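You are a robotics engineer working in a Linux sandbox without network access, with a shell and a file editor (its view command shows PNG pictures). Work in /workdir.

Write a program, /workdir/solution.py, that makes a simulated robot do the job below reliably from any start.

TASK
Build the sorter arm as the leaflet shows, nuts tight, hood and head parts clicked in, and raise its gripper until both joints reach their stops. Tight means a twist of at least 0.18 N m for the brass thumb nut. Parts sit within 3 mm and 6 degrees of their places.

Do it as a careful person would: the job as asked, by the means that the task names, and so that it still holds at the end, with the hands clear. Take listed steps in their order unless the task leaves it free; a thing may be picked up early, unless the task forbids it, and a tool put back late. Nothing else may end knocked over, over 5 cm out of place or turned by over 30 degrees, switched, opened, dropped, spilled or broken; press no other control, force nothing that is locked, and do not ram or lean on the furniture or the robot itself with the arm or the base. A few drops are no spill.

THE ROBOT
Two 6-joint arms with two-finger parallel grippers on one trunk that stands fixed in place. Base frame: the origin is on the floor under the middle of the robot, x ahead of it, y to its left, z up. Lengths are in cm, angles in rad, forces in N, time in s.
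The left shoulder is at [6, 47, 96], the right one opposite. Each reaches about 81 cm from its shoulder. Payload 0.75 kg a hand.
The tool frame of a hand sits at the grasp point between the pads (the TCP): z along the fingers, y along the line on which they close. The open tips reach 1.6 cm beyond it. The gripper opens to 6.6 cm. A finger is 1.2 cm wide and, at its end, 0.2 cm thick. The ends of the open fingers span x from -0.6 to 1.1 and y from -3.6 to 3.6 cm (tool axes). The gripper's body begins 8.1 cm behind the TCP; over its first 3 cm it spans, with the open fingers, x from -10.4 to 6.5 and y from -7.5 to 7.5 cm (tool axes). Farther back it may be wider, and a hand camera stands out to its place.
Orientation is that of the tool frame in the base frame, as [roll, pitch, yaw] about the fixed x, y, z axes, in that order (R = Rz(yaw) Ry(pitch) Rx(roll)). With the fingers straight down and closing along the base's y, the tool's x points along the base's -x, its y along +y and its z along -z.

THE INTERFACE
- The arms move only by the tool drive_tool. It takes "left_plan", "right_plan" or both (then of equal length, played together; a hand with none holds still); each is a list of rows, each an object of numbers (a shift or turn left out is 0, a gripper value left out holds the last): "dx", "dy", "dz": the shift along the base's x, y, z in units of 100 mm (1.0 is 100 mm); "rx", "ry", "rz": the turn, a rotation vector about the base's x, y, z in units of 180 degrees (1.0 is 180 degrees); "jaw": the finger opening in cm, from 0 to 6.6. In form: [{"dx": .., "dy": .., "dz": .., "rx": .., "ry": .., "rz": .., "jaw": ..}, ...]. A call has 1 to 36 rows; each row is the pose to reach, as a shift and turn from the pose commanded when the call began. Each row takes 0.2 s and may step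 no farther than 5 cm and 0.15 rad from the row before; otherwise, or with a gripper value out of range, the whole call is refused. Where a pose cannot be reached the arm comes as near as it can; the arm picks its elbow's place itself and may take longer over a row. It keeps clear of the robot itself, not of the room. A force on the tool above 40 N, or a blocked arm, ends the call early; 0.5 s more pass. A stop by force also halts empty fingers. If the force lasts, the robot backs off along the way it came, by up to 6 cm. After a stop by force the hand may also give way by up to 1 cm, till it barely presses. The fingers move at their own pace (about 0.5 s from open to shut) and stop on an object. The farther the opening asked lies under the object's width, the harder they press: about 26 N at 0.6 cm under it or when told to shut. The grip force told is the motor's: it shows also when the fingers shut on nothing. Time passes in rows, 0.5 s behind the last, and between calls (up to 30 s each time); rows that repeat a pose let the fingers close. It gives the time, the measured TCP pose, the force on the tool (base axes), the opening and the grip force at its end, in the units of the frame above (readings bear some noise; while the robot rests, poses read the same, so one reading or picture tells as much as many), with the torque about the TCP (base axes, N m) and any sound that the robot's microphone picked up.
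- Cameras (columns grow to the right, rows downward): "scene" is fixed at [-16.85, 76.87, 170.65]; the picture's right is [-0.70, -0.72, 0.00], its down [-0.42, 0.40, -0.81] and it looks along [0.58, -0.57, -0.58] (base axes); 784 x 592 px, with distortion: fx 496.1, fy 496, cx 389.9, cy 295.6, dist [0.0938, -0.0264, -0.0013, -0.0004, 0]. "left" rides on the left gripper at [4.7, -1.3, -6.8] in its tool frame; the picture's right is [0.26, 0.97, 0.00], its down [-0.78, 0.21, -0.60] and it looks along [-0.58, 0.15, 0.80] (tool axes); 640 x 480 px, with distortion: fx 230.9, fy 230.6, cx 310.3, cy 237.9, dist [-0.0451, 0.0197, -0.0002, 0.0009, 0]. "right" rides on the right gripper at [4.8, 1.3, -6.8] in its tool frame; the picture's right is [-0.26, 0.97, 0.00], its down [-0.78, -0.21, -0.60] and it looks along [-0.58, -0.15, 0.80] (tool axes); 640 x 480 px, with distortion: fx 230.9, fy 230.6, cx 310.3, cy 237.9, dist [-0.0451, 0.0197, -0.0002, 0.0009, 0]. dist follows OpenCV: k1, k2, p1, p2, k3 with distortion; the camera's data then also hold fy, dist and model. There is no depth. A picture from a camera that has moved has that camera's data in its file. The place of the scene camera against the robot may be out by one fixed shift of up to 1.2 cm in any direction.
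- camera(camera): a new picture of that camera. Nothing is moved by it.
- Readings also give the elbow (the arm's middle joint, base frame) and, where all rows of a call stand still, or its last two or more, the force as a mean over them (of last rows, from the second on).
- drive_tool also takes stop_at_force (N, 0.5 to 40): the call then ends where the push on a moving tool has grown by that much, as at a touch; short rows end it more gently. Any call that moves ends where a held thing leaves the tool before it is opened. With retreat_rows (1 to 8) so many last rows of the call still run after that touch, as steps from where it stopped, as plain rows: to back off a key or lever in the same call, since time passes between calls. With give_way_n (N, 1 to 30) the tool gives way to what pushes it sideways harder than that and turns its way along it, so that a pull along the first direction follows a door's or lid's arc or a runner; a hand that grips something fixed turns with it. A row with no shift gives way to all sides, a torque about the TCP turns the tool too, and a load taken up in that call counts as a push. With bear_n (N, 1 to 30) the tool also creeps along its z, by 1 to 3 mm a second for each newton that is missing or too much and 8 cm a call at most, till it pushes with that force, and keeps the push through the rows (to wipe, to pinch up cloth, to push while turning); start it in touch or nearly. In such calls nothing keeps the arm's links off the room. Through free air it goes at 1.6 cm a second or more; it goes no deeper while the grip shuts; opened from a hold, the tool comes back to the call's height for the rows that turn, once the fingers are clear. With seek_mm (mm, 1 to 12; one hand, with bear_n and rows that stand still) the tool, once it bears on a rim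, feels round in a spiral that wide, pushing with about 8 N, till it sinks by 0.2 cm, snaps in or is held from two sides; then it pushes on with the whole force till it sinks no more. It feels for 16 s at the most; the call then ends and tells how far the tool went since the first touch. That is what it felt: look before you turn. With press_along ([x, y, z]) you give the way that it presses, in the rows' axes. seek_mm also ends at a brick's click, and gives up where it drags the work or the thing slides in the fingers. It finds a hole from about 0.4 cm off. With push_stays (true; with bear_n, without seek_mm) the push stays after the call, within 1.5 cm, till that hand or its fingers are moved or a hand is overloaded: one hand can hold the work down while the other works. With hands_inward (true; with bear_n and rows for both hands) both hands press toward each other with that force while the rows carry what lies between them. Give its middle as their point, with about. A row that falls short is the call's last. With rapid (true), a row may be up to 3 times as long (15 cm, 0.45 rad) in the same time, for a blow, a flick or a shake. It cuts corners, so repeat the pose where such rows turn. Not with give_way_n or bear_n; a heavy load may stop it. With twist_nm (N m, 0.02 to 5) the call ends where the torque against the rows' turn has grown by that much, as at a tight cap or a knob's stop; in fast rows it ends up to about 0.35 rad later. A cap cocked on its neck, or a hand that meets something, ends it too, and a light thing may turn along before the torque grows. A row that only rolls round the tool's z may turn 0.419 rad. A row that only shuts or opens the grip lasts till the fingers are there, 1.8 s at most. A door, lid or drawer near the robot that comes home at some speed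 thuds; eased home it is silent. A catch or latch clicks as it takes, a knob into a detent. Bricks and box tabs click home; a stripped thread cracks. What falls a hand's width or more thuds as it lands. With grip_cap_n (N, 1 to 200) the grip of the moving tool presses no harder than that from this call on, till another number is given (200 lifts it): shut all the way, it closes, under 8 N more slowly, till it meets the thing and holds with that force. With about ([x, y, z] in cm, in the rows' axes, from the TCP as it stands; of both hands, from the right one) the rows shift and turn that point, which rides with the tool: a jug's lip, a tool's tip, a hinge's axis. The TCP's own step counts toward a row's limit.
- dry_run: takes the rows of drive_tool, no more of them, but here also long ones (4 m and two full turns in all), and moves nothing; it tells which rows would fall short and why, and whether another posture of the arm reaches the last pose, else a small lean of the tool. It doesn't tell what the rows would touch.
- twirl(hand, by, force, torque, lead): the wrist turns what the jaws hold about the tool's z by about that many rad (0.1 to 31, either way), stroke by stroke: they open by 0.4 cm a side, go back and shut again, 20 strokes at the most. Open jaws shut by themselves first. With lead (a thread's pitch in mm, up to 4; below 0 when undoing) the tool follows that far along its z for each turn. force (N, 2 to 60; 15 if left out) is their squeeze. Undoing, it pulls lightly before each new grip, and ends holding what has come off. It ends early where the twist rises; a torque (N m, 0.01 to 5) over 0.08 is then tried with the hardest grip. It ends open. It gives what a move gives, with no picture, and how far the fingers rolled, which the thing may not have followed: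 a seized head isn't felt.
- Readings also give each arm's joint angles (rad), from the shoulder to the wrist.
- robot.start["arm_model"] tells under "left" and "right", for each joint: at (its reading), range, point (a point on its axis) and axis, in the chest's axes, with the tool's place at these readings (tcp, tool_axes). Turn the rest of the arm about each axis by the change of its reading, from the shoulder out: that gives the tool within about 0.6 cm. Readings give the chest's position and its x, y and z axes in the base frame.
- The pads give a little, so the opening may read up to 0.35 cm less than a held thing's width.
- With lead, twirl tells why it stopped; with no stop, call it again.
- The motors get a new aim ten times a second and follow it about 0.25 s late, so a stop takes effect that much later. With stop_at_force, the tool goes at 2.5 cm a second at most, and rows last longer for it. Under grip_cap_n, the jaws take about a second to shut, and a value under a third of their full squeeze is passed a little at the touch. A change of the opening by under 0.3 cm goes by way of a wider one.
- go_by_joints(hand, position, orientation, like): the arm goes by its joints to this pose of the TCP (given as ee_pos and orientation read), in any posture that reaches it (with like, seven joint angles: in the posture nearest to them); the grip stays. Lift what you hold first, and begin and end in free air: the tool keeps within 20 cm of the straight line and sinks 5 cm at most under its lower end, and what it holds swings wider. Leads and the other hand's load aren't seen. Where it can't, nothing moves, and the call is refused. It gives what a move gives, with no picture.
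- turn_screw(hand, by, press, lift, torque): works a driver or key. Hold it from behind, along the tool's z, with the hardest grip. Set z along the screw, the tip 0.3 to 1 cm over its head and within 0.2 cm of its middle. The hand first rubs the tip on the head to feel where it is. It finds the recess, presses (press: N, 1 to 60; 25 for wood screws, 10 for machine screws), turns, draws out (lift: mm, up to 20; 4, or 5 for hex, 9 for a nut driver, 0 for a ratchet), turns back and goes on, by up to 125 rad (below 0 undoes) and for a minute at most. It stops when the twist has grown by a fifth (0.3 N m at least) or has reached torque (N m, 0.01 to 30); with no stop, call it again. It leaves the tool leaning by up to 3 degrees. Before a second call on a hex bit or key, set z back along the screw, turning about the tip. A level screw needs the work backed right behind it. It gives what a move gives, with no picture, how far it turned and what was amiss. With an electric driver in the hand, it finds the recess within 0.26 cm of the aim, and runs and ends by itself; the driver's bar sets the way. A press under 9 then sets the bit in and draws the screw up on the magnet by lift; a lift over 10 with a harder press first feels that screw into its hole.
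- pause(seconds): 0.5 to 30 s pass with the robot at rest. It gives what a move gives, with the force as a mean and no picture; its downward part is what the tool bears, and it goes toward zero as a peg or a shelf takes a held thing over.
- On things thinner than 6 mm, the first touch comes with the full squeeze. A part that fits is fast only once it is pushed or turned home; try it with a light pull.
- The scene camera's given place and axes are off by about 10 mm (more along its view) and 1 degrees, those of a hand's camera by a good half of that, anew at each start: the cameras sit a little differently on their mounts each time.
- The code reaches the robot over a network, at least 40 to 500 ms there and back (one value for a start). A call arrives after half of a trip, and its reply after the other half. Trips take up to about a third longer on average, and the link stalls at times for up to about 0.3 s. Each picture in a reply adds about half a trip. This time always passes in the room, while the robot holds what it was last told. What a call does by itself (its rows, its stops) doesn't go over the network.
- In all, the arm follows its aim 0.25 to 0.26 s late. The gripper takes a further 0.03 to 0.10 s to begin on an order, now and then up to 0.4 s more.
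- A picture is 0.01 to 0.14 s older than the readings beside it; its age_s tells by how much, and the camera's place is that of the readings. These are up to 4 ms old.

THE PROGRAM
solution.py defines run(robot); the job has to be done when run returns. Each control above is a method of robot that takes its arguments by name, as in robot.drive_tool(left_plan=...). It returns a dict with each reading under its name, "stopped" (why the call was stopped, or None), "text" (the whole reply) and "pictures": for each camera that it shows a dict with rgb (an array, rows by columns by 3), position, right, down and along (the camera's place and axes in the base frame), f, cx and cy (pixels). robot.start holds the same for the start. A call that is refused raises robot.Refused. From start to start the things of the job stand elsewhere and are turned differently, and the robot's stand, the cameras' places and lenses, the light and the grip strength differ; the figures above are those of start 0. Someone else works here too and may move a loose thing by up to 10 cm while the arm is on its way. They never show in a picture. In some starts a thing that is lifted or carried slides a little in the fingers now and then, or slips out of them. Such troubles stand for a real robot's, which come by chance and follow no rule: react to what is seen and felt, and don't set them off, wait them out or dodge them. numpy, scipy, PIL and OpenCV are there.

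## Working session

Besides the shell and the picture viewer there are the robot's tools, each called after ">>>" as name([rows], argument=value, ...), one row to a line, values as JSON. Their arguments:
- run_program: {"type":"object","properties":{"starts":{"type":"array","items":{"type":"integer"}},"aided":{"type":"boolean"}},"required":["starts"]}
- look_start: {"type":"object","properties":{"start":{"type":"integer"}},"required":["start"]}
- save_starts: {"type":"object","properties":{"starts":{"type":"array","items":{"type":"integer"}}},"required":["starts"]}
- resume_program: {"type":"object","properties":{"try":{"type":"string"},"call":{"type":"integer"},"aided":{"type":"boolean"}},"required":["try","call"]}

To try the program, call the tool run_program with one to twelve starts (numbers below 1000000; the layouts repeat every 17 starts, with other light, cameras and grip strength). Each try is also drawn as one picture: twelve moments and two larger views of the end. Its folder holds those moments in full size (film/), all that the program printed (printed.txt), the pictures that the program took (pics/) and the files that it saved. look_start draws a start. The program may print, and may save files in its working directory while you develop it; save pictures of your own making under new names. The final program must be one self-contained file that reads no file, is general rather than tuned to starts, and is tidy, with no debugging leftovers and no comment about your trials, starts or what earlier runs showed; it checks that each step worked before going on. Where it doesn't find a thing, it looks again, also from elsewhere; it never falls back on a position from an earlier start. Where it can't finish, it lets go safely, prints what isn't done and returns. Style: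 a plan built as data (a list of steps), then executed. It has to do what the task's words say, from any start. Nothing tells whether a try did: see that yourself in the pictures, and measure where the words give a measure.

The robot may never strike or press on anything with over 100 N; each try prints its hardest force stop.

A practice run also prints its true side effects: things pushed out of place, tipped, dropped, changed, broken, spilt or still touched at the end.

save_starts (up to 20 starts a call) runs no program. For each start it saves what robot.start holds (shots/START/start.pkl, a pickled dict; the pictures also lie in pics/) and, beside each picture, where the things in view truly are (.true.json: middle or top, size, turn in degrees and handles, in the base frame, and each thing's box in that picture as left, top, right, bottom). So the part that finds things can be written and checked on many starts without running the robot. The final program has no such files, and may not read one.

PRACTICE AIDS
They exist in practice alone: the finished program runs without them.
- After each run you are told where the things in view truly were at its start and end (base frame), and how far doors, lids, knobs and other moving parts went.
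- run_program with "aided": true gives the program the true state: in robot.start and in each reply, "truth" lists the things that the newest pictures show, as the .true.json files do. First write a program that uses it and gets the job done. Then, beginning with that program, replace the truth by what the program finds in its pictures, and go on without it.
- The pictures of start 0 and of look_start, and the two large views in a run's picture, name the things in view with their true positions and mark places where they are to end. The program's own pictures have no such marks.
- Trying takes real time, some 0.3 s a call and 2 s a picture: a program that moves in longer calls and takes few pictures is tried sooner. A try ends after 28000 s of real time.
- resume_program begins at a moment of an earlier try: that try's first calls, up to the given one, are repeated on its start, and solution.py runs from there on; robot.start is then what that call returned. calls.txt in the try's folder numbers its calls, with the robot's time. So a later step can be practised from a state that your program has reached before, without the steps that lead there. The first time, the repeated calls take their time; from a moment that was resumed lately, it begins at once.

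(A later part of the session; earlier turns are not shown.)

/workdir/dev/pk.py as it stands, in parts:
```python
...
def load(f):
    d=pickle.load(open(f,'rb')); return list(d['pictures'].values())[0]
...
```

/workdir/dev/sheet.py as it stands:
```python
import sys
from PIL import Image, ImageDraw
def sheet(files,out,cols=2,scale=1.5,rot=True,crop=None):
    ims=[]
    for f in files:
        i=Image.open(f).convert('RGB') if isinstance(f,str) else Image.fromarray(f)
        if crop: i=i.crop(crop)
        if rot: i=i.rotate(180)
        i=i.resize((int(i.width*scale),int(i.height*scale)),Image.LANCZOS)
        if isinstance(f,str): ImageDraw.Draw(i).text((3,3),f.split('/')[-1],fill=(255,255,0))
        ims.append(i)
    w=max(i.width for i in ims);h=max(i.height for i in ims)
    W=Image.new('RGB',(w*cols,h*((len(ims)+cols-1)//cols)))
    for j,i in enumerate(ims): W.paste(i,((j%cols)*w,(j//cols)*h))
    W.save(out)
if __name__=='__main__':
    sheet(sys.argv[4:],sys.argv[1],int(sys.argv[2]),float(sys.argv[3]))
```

View /workdir/v/a.png

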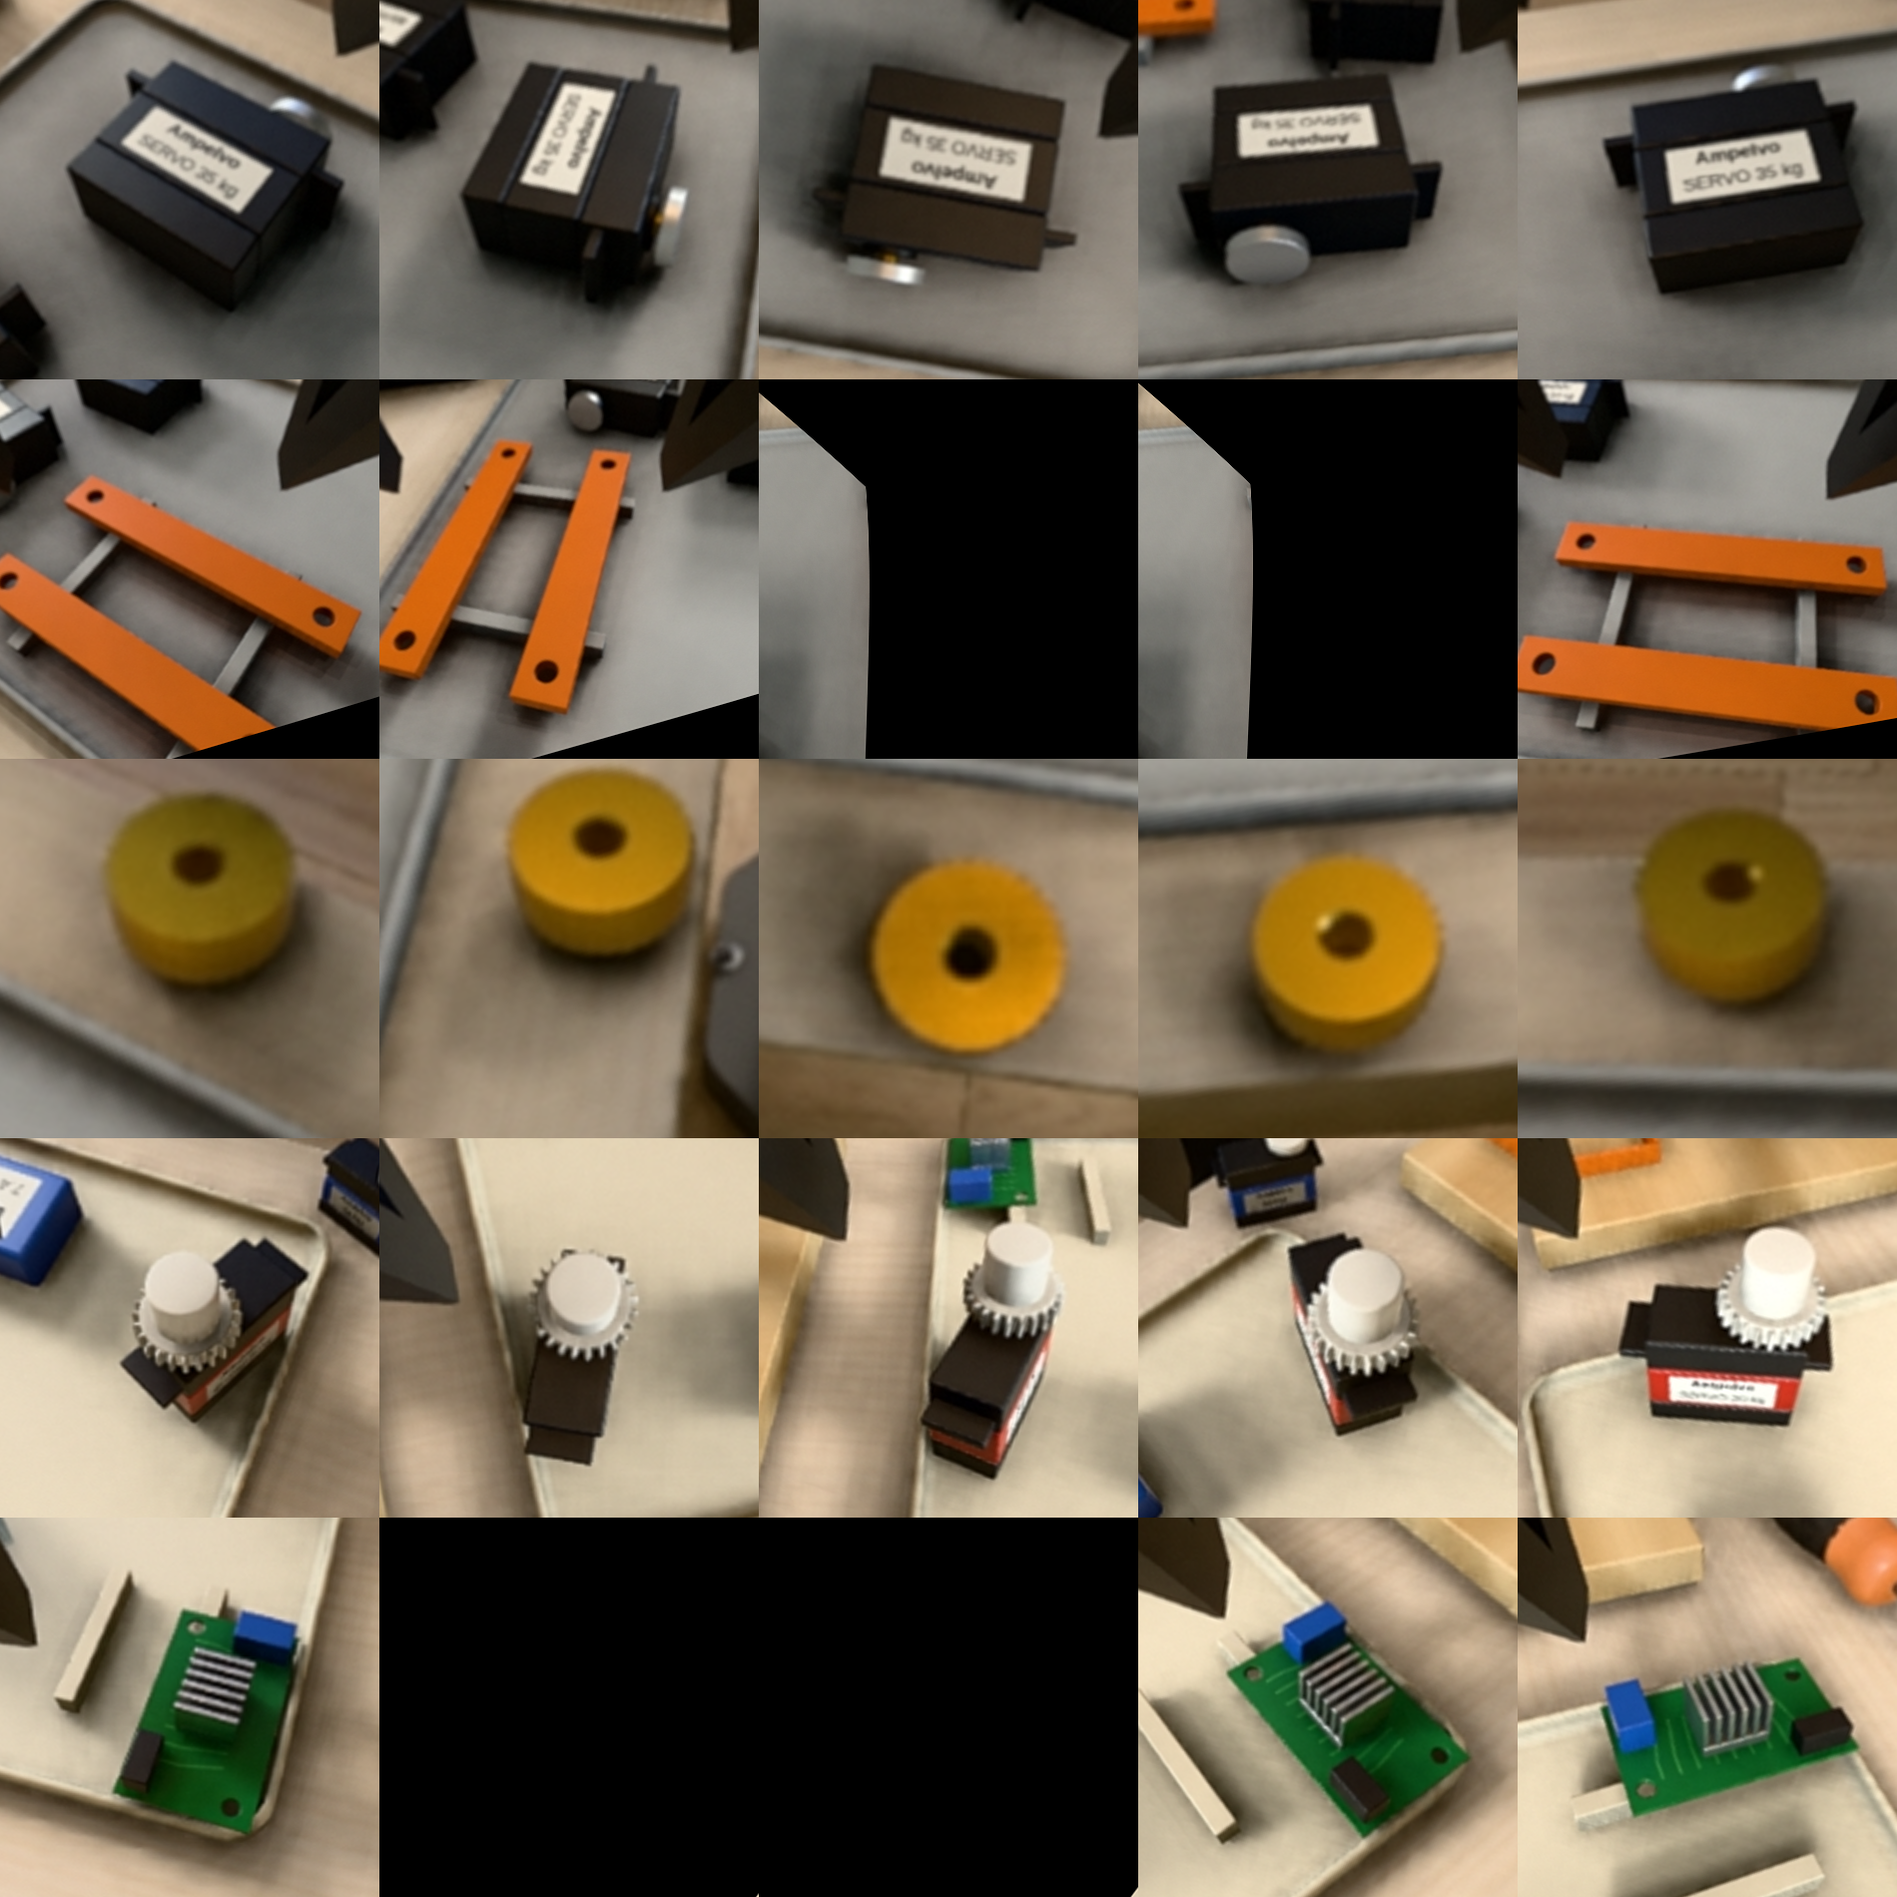

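View /workdir/v/b.png

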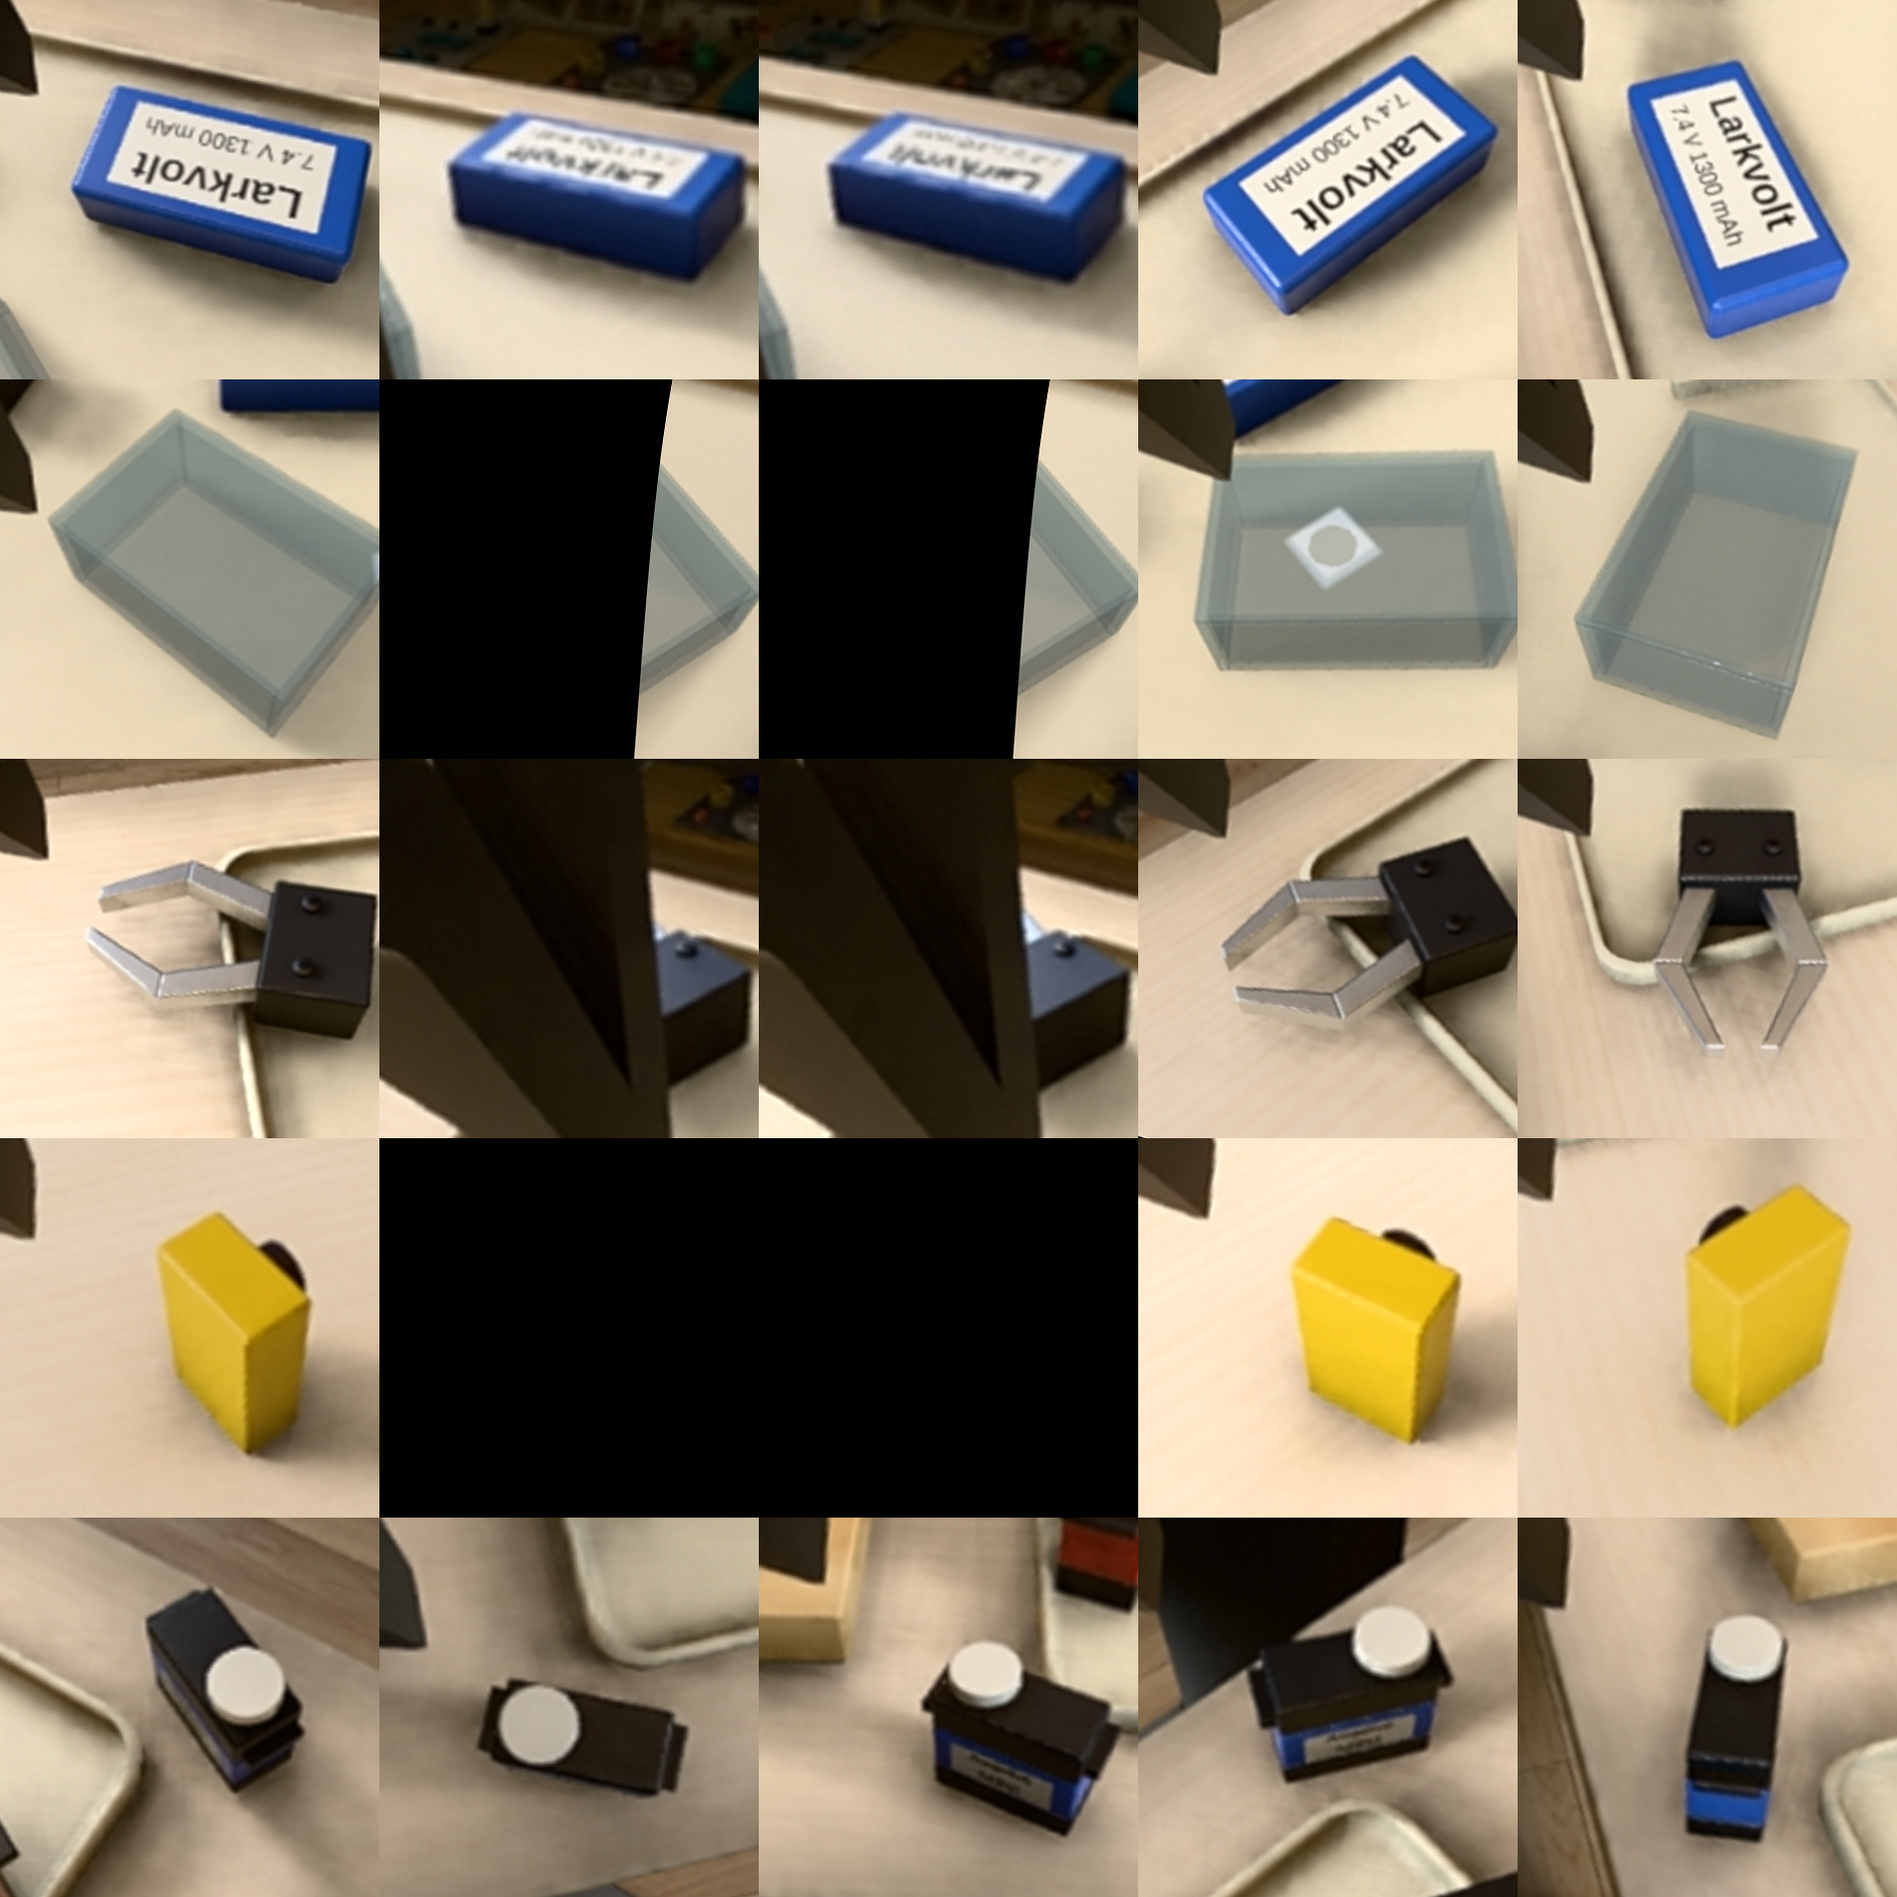

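```bash
cd /workdir
mkdir -p src; cat > src/a_kin.py <<'E'
import math

import cv2
import numpy as np
from scipy.spatial.transform import Rotation

DEG = math.pi / 180


# ---------------------------------------------------------------- rigid motions

def rot(vector):
    """Rotation matrix of a rotation vector."""
    return cv2.Rodrigues(np.asarray(vector, float).reshape(3, 1).copy())[0]


def rotvec(matrix):
    return Rotation.from_matrix(matrix[:3, :3]).as_rotvec()


def rot_x(a):
    c, s = math.cos(a), math.sin(a)
    return np.array([[1, 0, 0], [0, c, -s], [0, s, c]])


def rot_y(a):
    c, s = math.cos(a), math.sin(a)
    return np.array([[c, 0, s], [0, 1, 0], [-s, 0, c]])


def rot_z(a):
    c, s = math.cos(a), math.sin(a)
    return np.array([[c, -s, 0], [s, c, 0], [0, 0, 1]])


def pose(place=(0, 0, 0), axes=None):
    result = np.eye(4)
    result[:3, 3] = place
    if axes is not None:
        result[:3, :3] = axes
    return result


def inv(frame):
    return pose(-frame[:3, :3].T @ frame[:3, 3], frame[:3, :3].T)


def apply(frame, points):
    return np.asarray(points, float) @ frame[:3, :3].T + frame[:3, 3]


def shifted(frame, by):
    return pose(frame[:3, 3] + by, frame[:3, :3])


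def nudged(frame, step):
    """The frame shifted by step[:3] and turned about its own origin by step[3:] (outer axes)."""
    return pose(frame[:3, 3] + step[:3], rot(step[3:]) @ frame[:3, :3])


def difference(frame, reference):
    """The step that nudges reference into frame."""
    return np.r_[frame[:3, 3] - reference[:3, 3], rotvec(frame[:3, :3] @ reference[:3, :3].T)]


def yaw_of(frame):
    return math.atan2(frame[1, 0], frame[0, 0])


def norm(vector):
    return float(np.linalg.norm(vector))


def unit(vectors):
    vectors = np.asarray(vectors, float)
    return vectors / np.maximum(np.linalg.norm(vectors, axis=-1, keepdims=True), 1e-12)


# ---------------------------------------------------------------- arm kinematics

UPPER_ARM, ELBOW_SKEW, FOREARM, HAND = 30.594, 0.1974, 30.0, 20.0
JOINT_LOW = np.array([-3.05, -1.81, 0.04, -3.05, -1.83, -3.05])
JOINT_HIGH = np.array([3.05, 1.22, 3.10, 3.05, 2.19, 3.05])


class Chain:
    """Waist, shoulder, elbow and a three-joint wrist; the left arm mirrors the right one."""

    def __init__(self, shoulder, sign):
        self.shoulder = np.array(shoulder, float)
        self.sign = sign

    def links(self, q):
        """Tool pose, and a point on each joint's axis and that axis."""
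        s = self.sign
        waist = rot_z(s * q[0])
        elbow = self.shoulder + UPPER_ARM * waist @ rot_y(q[1] + ELBOW_SKEW)[:, 2]
        forearm = waist @ rot_y(q[1] + q[2]) @ rot_z(s * q[3])
        wrist = elbow + FOREARM * forearm[:, 2]
        hand = forearm @ rot_y(q[4]) @ rot_z(s * q[5])
        points = np.array([self.shoulder, self.shoulder, elbow, wrist, wrist, wrist])
        axes = np.array([s * waist[:, 2], waist[:, 1], waist[:, 1], s * forearm[:, 2], forearm[:, 1], s * hand[:, 2]])
        return pose(wrist + HAND * hand[:, 2], hand), points, axes

    def forward(self, q):
        return self.links(q)[0]

    def jacobian(self, q):
        tool, points, axes = self.links(q)
        return np.c_[np.cross(axes, tool[:3, 3] - points), axes].T

    def stretch(self, tool):
        """Distance from the shoulder to the wrist."""
        return norm(tool[:3, 3] - HAND * tool[:3, 2] - self.shoulder)

    def inverse(self, tool, near=None):
        """Joint angles with the elbow up and the wrist bent forward; out of reach the arm points at the place."""
        x, y, z = tool[:3, 3] - HAND * tool[:3, 2] - self.shoulder
        span = min(math.sqrt(x * x + y * y + z * z), UPPER_ARM + FOREARM - 1e-6)
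        bend = math.acos(max(-1.0, (span ** 2 - UPPER_ARM ** 2 - FOREARM ** 2) / (2 * UPPER_ARM * FOREARM)))
        lean = math.atan2(math.hypot(x, y), z) - math.atan2(FOREARM * math.sin(bend), UPPER_ARM + FOREARM * math.cos(bend))
        heading = math.atan2(y, x)
        m = (rot_z(heading) @ rot_y(lean + bend)).T @ tool[:3, :3]
        q = np.array([self.sign * heading, lean - ELBOW_SKEW, bend + ELBOW_SKEW, self.sign * math.atan2(m[1, 2], m[0, 2]),
                      math.acos(min(1.0, max(-1.0, m[2, 2]))), self.sign * math.atan2(m[2, 1], -m[2, 0])])
        if near is not None:
            q[[3, 5]] += 2 * math.pi * np.round((near - q)[[3, 5]] / (2 * math.pi))
        return q
E
cat > dev/log.py <<'E'


import pickle as _pk, time as _time, os as _os
class Logged:
    """dev wrapper: records every call"""
    def __init__(s,robot):
        s._r=robot; s.start=robot.start; s.Refused=robot.Refused; s.n=0; s.tag=''
        s.f=open('log.pkl','wb'); s._put('start',{},robot.start,0)
    def _put(s,name,kw,r,dt):
        d={k:v for k,v in r.items() if k!='pictures'}
        if r.get('pictures'):
            d['pictures']={c:{**{k:v for k,v in p.items() if k!='rgb'},'png':cv2.imencode('.png',p['rgb'])[1]} for c,p in r['pictures'].items()}
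        _pk.dump(dict(n=s.n,name=name,kw=kw,r=d,dt=dt,tag=s.tag),s.f); s.f.flush()
    def __getattr__(s,name):
        fn=getattr(s._r,name)
        def call(**kw):
            t=_time.time(); s.n+=1
            r=fn(**kw); s._put(name,kw,r,_time.time()-t); s.reply=r; return r
        return call
E
cat > dev/rd.py <<'E'
import pickle, cv2, numpy as np
def read_log(run,pics=True):
    out=[]
    with open(f'/workdir/runs/{run}/log.pkl','rb') as f:
        while True:
            try: e=pickle.load(f)
            except (EOFError,pickle.UnpicklingError): break
            out.append(e)
    return out
def rgb(p):
    if 'rgb' not in p: p['rgb']=cv2.imdecode(p['png'],cv2.IMREAD_COLOR)
    return p
E
cat > dev/xl2.py <<'E'

DOWN=np.array([[-1.,0,0],[0,1,0],[0,0,-1]])
class X:
    def __init__(s,robot,side):
        s.r=robot;s.side=side;s.ch=Chain([6,47 if side=='left' else -47,96],-1 if side=='left' else 1)
        s.last=robot.start; s.cmd=s.read()
    def read(s,r=None):
        r=r or s.last
        return pose(r[s.side+'_ee_pos'],Rotation.from_euler('xyz',r[s.side+'_orientation']).as_matrix())
    def sync(s,T):
        s.last=s.r.go_by_joints(hand=s.side,position=[float(v) for v in T[:3,3]],orientation=[float(v) for v in Rotation.from_matrix(T[:3,:3]).as_euler('xyz')]); s.cmd=T
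    def rows(s,Ts,jaw=None):
        out=[]
        for T in Ts:
            d=difference(T,s.cmd); row=dict(zip(('dx','dy','dz','rx','ry','rz'),map(float,np.r_[d[:3]/10,d[3:]/np.pi])))
            if jaw is not None: row['jaw']=jaw
            out.append(row)
        s.cmd=Ts[-1]
        return out
    def path(s,T,step=3.5,ast=0.13,n=None):
        q0=s.ch.inverse(s.cmd);q1=s.ch.inverse(T)
        n=n or 1
        while True:
            Ts=[s.cmd]+[s.ch.forward(q0+(q1-q0)*(i+1)/n) for i in range(n)]
            ds=np.array([difference(a,b) for a,b in zip(Ts[1:],Ts)])
            if np.linalg.norm(ds[:,:3],axis=1).max()<step and np.linalg.norm(ds[:,3:],axis=1).max()<ast: return Ts[1:]
            n+=1
    def go(s,T=None,jaw=None,hold=0,n=None,**kw):
        T=s.cmd if T is None else T
        Ts=s.path(T,n=n)+[T]*hold
        while Ts:
            c,Ts=Ts[:36],Ts[36:]
            s.last=s.r.drive_tool(**{s.side+'_plan':s.rows(c,jaw)},**kw)
            if s.last['stopped']: print('STOP',s.last['stopped']); break
        return s.last
    def snap(s): return s.r.camera(camera=s.side)
E
cat > dev/e5.py <<'E'
def run(robot):
    robot=Logged(robot)
    L=X(robot,'left');R=X(robot,'right')
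    rng=np.random.default_rng(0)
    L.sync(pose([35,35,100],DOWN)); print(L.last['text'])
    R.sync(pose([35,-35,100],DOWN))
    rec=[]
    def both(ql,qr,n=1,hold=0,tag=''):
        pl=L.path(L.ch.forward(ql),n=n); pr=R.path(R.ch.forward(qr),n=n)
        m=max(len(pl),len(pr))+hold
        pl+= [pl[-1]]*(m-len(pl)); pr+=[pr[-1]]*(m-len(pr))
        r=robot.drive_tool(left_plan=L.rows(pl),right_plan=R.rows(pr))
        rec.append((tag,ql.copy(),qr.copy(),r))
    ql=L.ch.inverse(pose([40,40,92],DOWN)); qr=R.ch.inverse(pose([48,-12,100],DOWN))
    both(ql,qr)
    # slow staircase up and down in all joints
    for sg,k in((1,14),(-1,24),(1,14)):
        for i in range(k):
            d=sg*0.004*np.array([1,1,-1,1,1,1]); ql=ql+d; qr=qr+d; both(ql,qr,tag='stair')
    for i in range(3): both(ql,qr,hold=10,tag='wait')
    q0l,q0r=ql,qr
    for i in range(40):
        d=rng.normal(size=6)*rng.choice([0.01,0.03]); both(q0l+d,q0r+d,n=int(rng.choice([1,4])),tag='rand')
    _pk.dump(rec,open('rec.pkl','wb'))
    # fingers
    L.go(pose([50,45,84],DOWN)); R.go(pose([46,-55,86],DOWN))
    for j in (6.6,5,3.5,2,0.0):
        robot.tag=f'jaw{j}'
        L.go(jaw=j,hold=3); L.snap(); R.go(jaw=j,hold=3); R.snap()
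    L.go(jaw=3.0,hold=2); R.go(jaw=6.6,hold=2)
    L.go(pose([35,35,104],DOWN)); R.go(pose([30,-35,104],DOWN))
    robot.tag='cross'
    for yaw in (0,-90,90):
        L.go(pose([26,6,106],rot_z(yaw*DEG)@DOWN))
        R.go(pose([26,-9,111],rot_z(90*DEG)@rot_y(-65*DEG)@DOWN),hold=1); R.snap()
        R.go(pose([26,-20,111],rot_z(90*DEG)@rot_y(-65*DEG)@DOWN),hold=1); R.snap()
E
cat src/a_kin.py dev/log.py dev/xl2.py dev/e5.py > solution.py
```

```text
(no output)
```

>>> run_program(starts=[16,4])

```text
start 16: the program ran to its end; ended at 173 s after 139 calls; force stops 0; side effects: none; picture: runs/007_start16/film.png
truly, at the start (base frame, cm): sorter arm base middle [36.5, 6.1, 81.4], turned -90.0 degrees; large servo middle [39.4, 32.8, 76.6], turned -12.0 degrees; servo strap middle [39.1, 44.5, 76.5], turned -90.0 degrees; large servo middle [30.9, 35.5, 76.6], turned 90.0 degrees; servo strap middle [44.1, 44.5, 76.5], turned -90.0 degrees; turret servo middle [31.6, -18.6, 78.4], turned -113.0 degrees; servo board middle [43.8, -18.6, 76.9], turned 0.0 degrees; battery pack middle [29.9, -28.5, 76.4], turned -90.0 degrees; brass thumb nut middle [30.0, 56.2, 75.7], turned 150.0 degrees; brass thumb nut middle [23.5, 44.2, 75.7], turned 134.0 degrees; board hood middle [38.4, -31.7, 76.9], turned 52.0 degrees; wrist servo middle [24.8, -15.9, 76.6], turned -25.0 degrees; wrist camera middle [39.5, -50.4, 77.2], turned 111.0 degrees; claw gripper middle [29.7, -42.4, 76.5], turned -108.0 degrees; upper arm middle [37.5, 10.2, 89.7], turned to -0.0 degrees (shut 0.0, open 30.0); forearm middle [37.5, -1.8, 87.8], turned to -0.0 degrees (shut 0.0, open 25.0)
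truly, at the end (base frame, cm): sorter arm base middle [36.5, 6.1, 81.4], turned -90.0 degrees; large servo middle [39.4, 32.8, 76.6], turned -12.0 degrees; servo strap middle [39.1, 44.5, 76.5], turned -90.0 degrees; large servo middle [30.9, 35.5, 76.6], turned 90.0 degrees; servo strap middle [44.1, 44.5, 76.5], turned -90.0 degrees; turret servo middle [31.6, -18.6, 78.4], turned -113.0 degrees; servo board middle [43.8, -18.6, 76.9], turned 0.0 degrees; battery pack middle [29.9, -28.5, 76.4], turned -90.0 degrees; brass thumb nut middle [30.0, 56.2, 75.7], turned 150.0 degrees; brass thumb nut middle [23.5, 44.2, 75.7], turned 134.0 degrees; board hood middle [38.4, -31.7, 76.9], turned 52.0 degrees; wrist servo middle [24.8, -15.9, 76.6], turned -25.0 degrees; wrist camera middle [39.5, -50.4, 77.2], turned 111.0 degrees; claw gripper middle [29.7, -42.4, 76.5], turned -108.0 degrees; upper arm middle [37.5, 10.2, 89.7], turned to -0.0 degrees (shut 0.0, open 30.0); forearm middle [37.5, -1.8, 87.8], turned to -0.0 degrees (shut 0.0, open 25.0)
truly, parts that move: upper arm turns from 0 (shut) to 30 (open) degrees: -0 at the start, -0 to -0 on the way, -0 at the end; forearm turns from 0 (shut) to 25 (open) degrees: -0 at the start, -0 to -0 on the way, -0 at the end; controller power button slides from 0 (shut) to 2 (open) mm: -0 at the start, -0 to -0 on the way, -0 at the end
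t: 1.4
left_ee_pos: [35.0, 34.98, 99.36]
left_orientation: [3.135, -0.022, 3.14]
left_wrist_force: [2.9, -0.6, 1.0]
left_torque: [0.04, 0.06, -0.02]
left_finger_gap: 6.58
left_gripper_force: 0.0
left_joint angles: [0.391, -0.106, 0.0, 1.918, 0.002, 1.354, 0.389]
left_elbow: [8.79, 46.05, 126.45]
right_ee_pos: [33.87, -9.68, 103.01]
right_orientation: [-3.127, -0.011, -3.138]
right_wrist_force: [1.2, 0.9, 1.0]
right_torque: [-0.1, 0.07, 0.01]
right_finger_gap: 6.59
right_gripper_force: 0.1
right_joint angles: [0.929, 0.391, 0.0, 1.127, 0.002, 1.639, 0.925]
right_elbow: [15.94, -33.52, 121.47]
chest position: [0.0, -0.01, 96.0]
chest axes: [[1.0, 0.0, 0.0], [0.0, 1.0, 0.0], [0.0, 0.0, 1.0]]

start 4: the program ran to its end; ended at 176 s after 139 calls; force stops 0; side effects: none; picture: runs/007_start4/film.png
truly, at the start (base frame, cm): sorter arm base middle [41.5, 6.0, 81.4], turned -90.0 degrees; large servo middle [35.8, 49.3, 76.6], turned -90.0 degrees; servo strap middle [43.2, 47.1, 76.5], turned -90.0 degrees; large servo middle [34.2, 38.1, 76.6], turned 87.0 degrees; servo strap middle [48.2, 47.2, 76.5], turned -90.0 degrees; turret servo middle [33.3, -20.4, 78.4], turned -176.0 degrees; servo board middle [45.4, -17.6, 76.9], turned 141.0 degrees; battery pack middle [39.7, -29.7, 76.4], turned -90.0 degrees; brass thumb nut middle [45.3, 36.3, 76.1], turned -117.0 degrees; brass thumb nut middle [48.6, 31.3, 76.2], turned 84.0 degrees; board hood middle [39.6, -49.1, 76.5], turned -48.0 degrees; wrist servo middle [45.6, -37.8, 77.0], turned -130.0 degrees; claw gripper middle [45.6, -30.2, 76.5], turned -96.0 degrees; forearm middle [42.5, -1.8, 87.8], turned to -0.0 degrees (shut 0.0, open 25.0); upper arm middle [42.5, 10.2, 89.7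], turned to -0.0 degrees (shut 0.0, open 30.0); cream head tray middle [41.5, -29.5, 75.6], turned -90.0 degrees
truly, at the end (base frame, cm): sorter arm base middle [41.5, 6.0, 81.4], turned -90.0 degrees; large servo middle [35.8, 49.3, 76.6], turned -90.0 degrees; servo strap middle [43.2, 47.1, 76.5], turned -90.0 degrees; large servo middle [34.2, 38.1, 76.6], turned 87.0 degrees; servo strap middle [48.2, 47.2, 76.5], turned -90.0 degrees; turret servo middle [33.3, -20.4, 78.4], turned -176.0 degrees; servo board middle [45.4, -17.6, 76.9], turned 141.0 degrees; battery pack middle [39.7, -29.7, 76.4], turned -90.0 degrees; brass thumb nut middle [45.3, 36.3, 76.1], turned -117.0 degrees; brass thumb nut middle [48.6, 31.3, 76.2], turned 84.0 degrees; wrist servo middle [45.6, -37.8, 77.0], turned -130.0 degrees; claw gripper middle [45.6, -30.2, 76.5], turned -96.0 degrees; upper arm middle [42.5, 10.2, 89.7], turned to -0.0 degrees (shut 0.0, open 30.0); forearm middle [42.5, -1.8, 87.8], turned to -0.0 degrees (shut 0.0, open 25.0); cream head tray middle [41.5, -29.5, 75.6], turned -90.0 degrees
truly, parts that move: forearm turns from 0 (shut) to 25 (open) degrees: -0 at the start, -0 to -0 on the way, -0 at the end; upper arm turns from 0 (shut) to 30 (open) degrees: -0 at the start, -0 to -0 on the way, -0 at the end
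t: 1.7
left_ee_pos: [35.07, 34.97, 99.31]
left_orientation: [3.13, -0.021, -3.142]
left_wrist_force: [2.9, -1.2, 0.1]
left_torque: [0.03, 0.06, 0.0]
left_finger_gap: 6.62
left_gripper_force: 0.1
left_joint angles: [0.394, -0.103, 0.0, 1.915, -0.003, 1.354, 0.394]
left_elbow: [8.5, 45.8, 126.53]
right_ee_pos: [33.53, -10.75, 97.68]
right_orientation: [-3.129, -0.009, -3.138]
right_wrist_force: [-1.2, -0.1, -0.2]
right_torque: [0.05, -0.06, -0.02]
right_finger_gap: 6.63
right_gripper_force: 0.1
right_joint angles: [0.922, 0.36, 0.0, 1.356, 0.0, 1.442, 0.918]
right_elbow: [15.76, -34.23, 122.13]
chest position: [0.01, -0.0, 96.0]
chest axes: [[1.0, 0.0, 0.0], [0.0, 1.0, 0.0], [0.0, 0.0, 1.0]]
```

```bash
ls /workdir/runs
```

```text
002_start1
003_start0
004_start16
005_start16
006_start16
007_start16
007_start4
```

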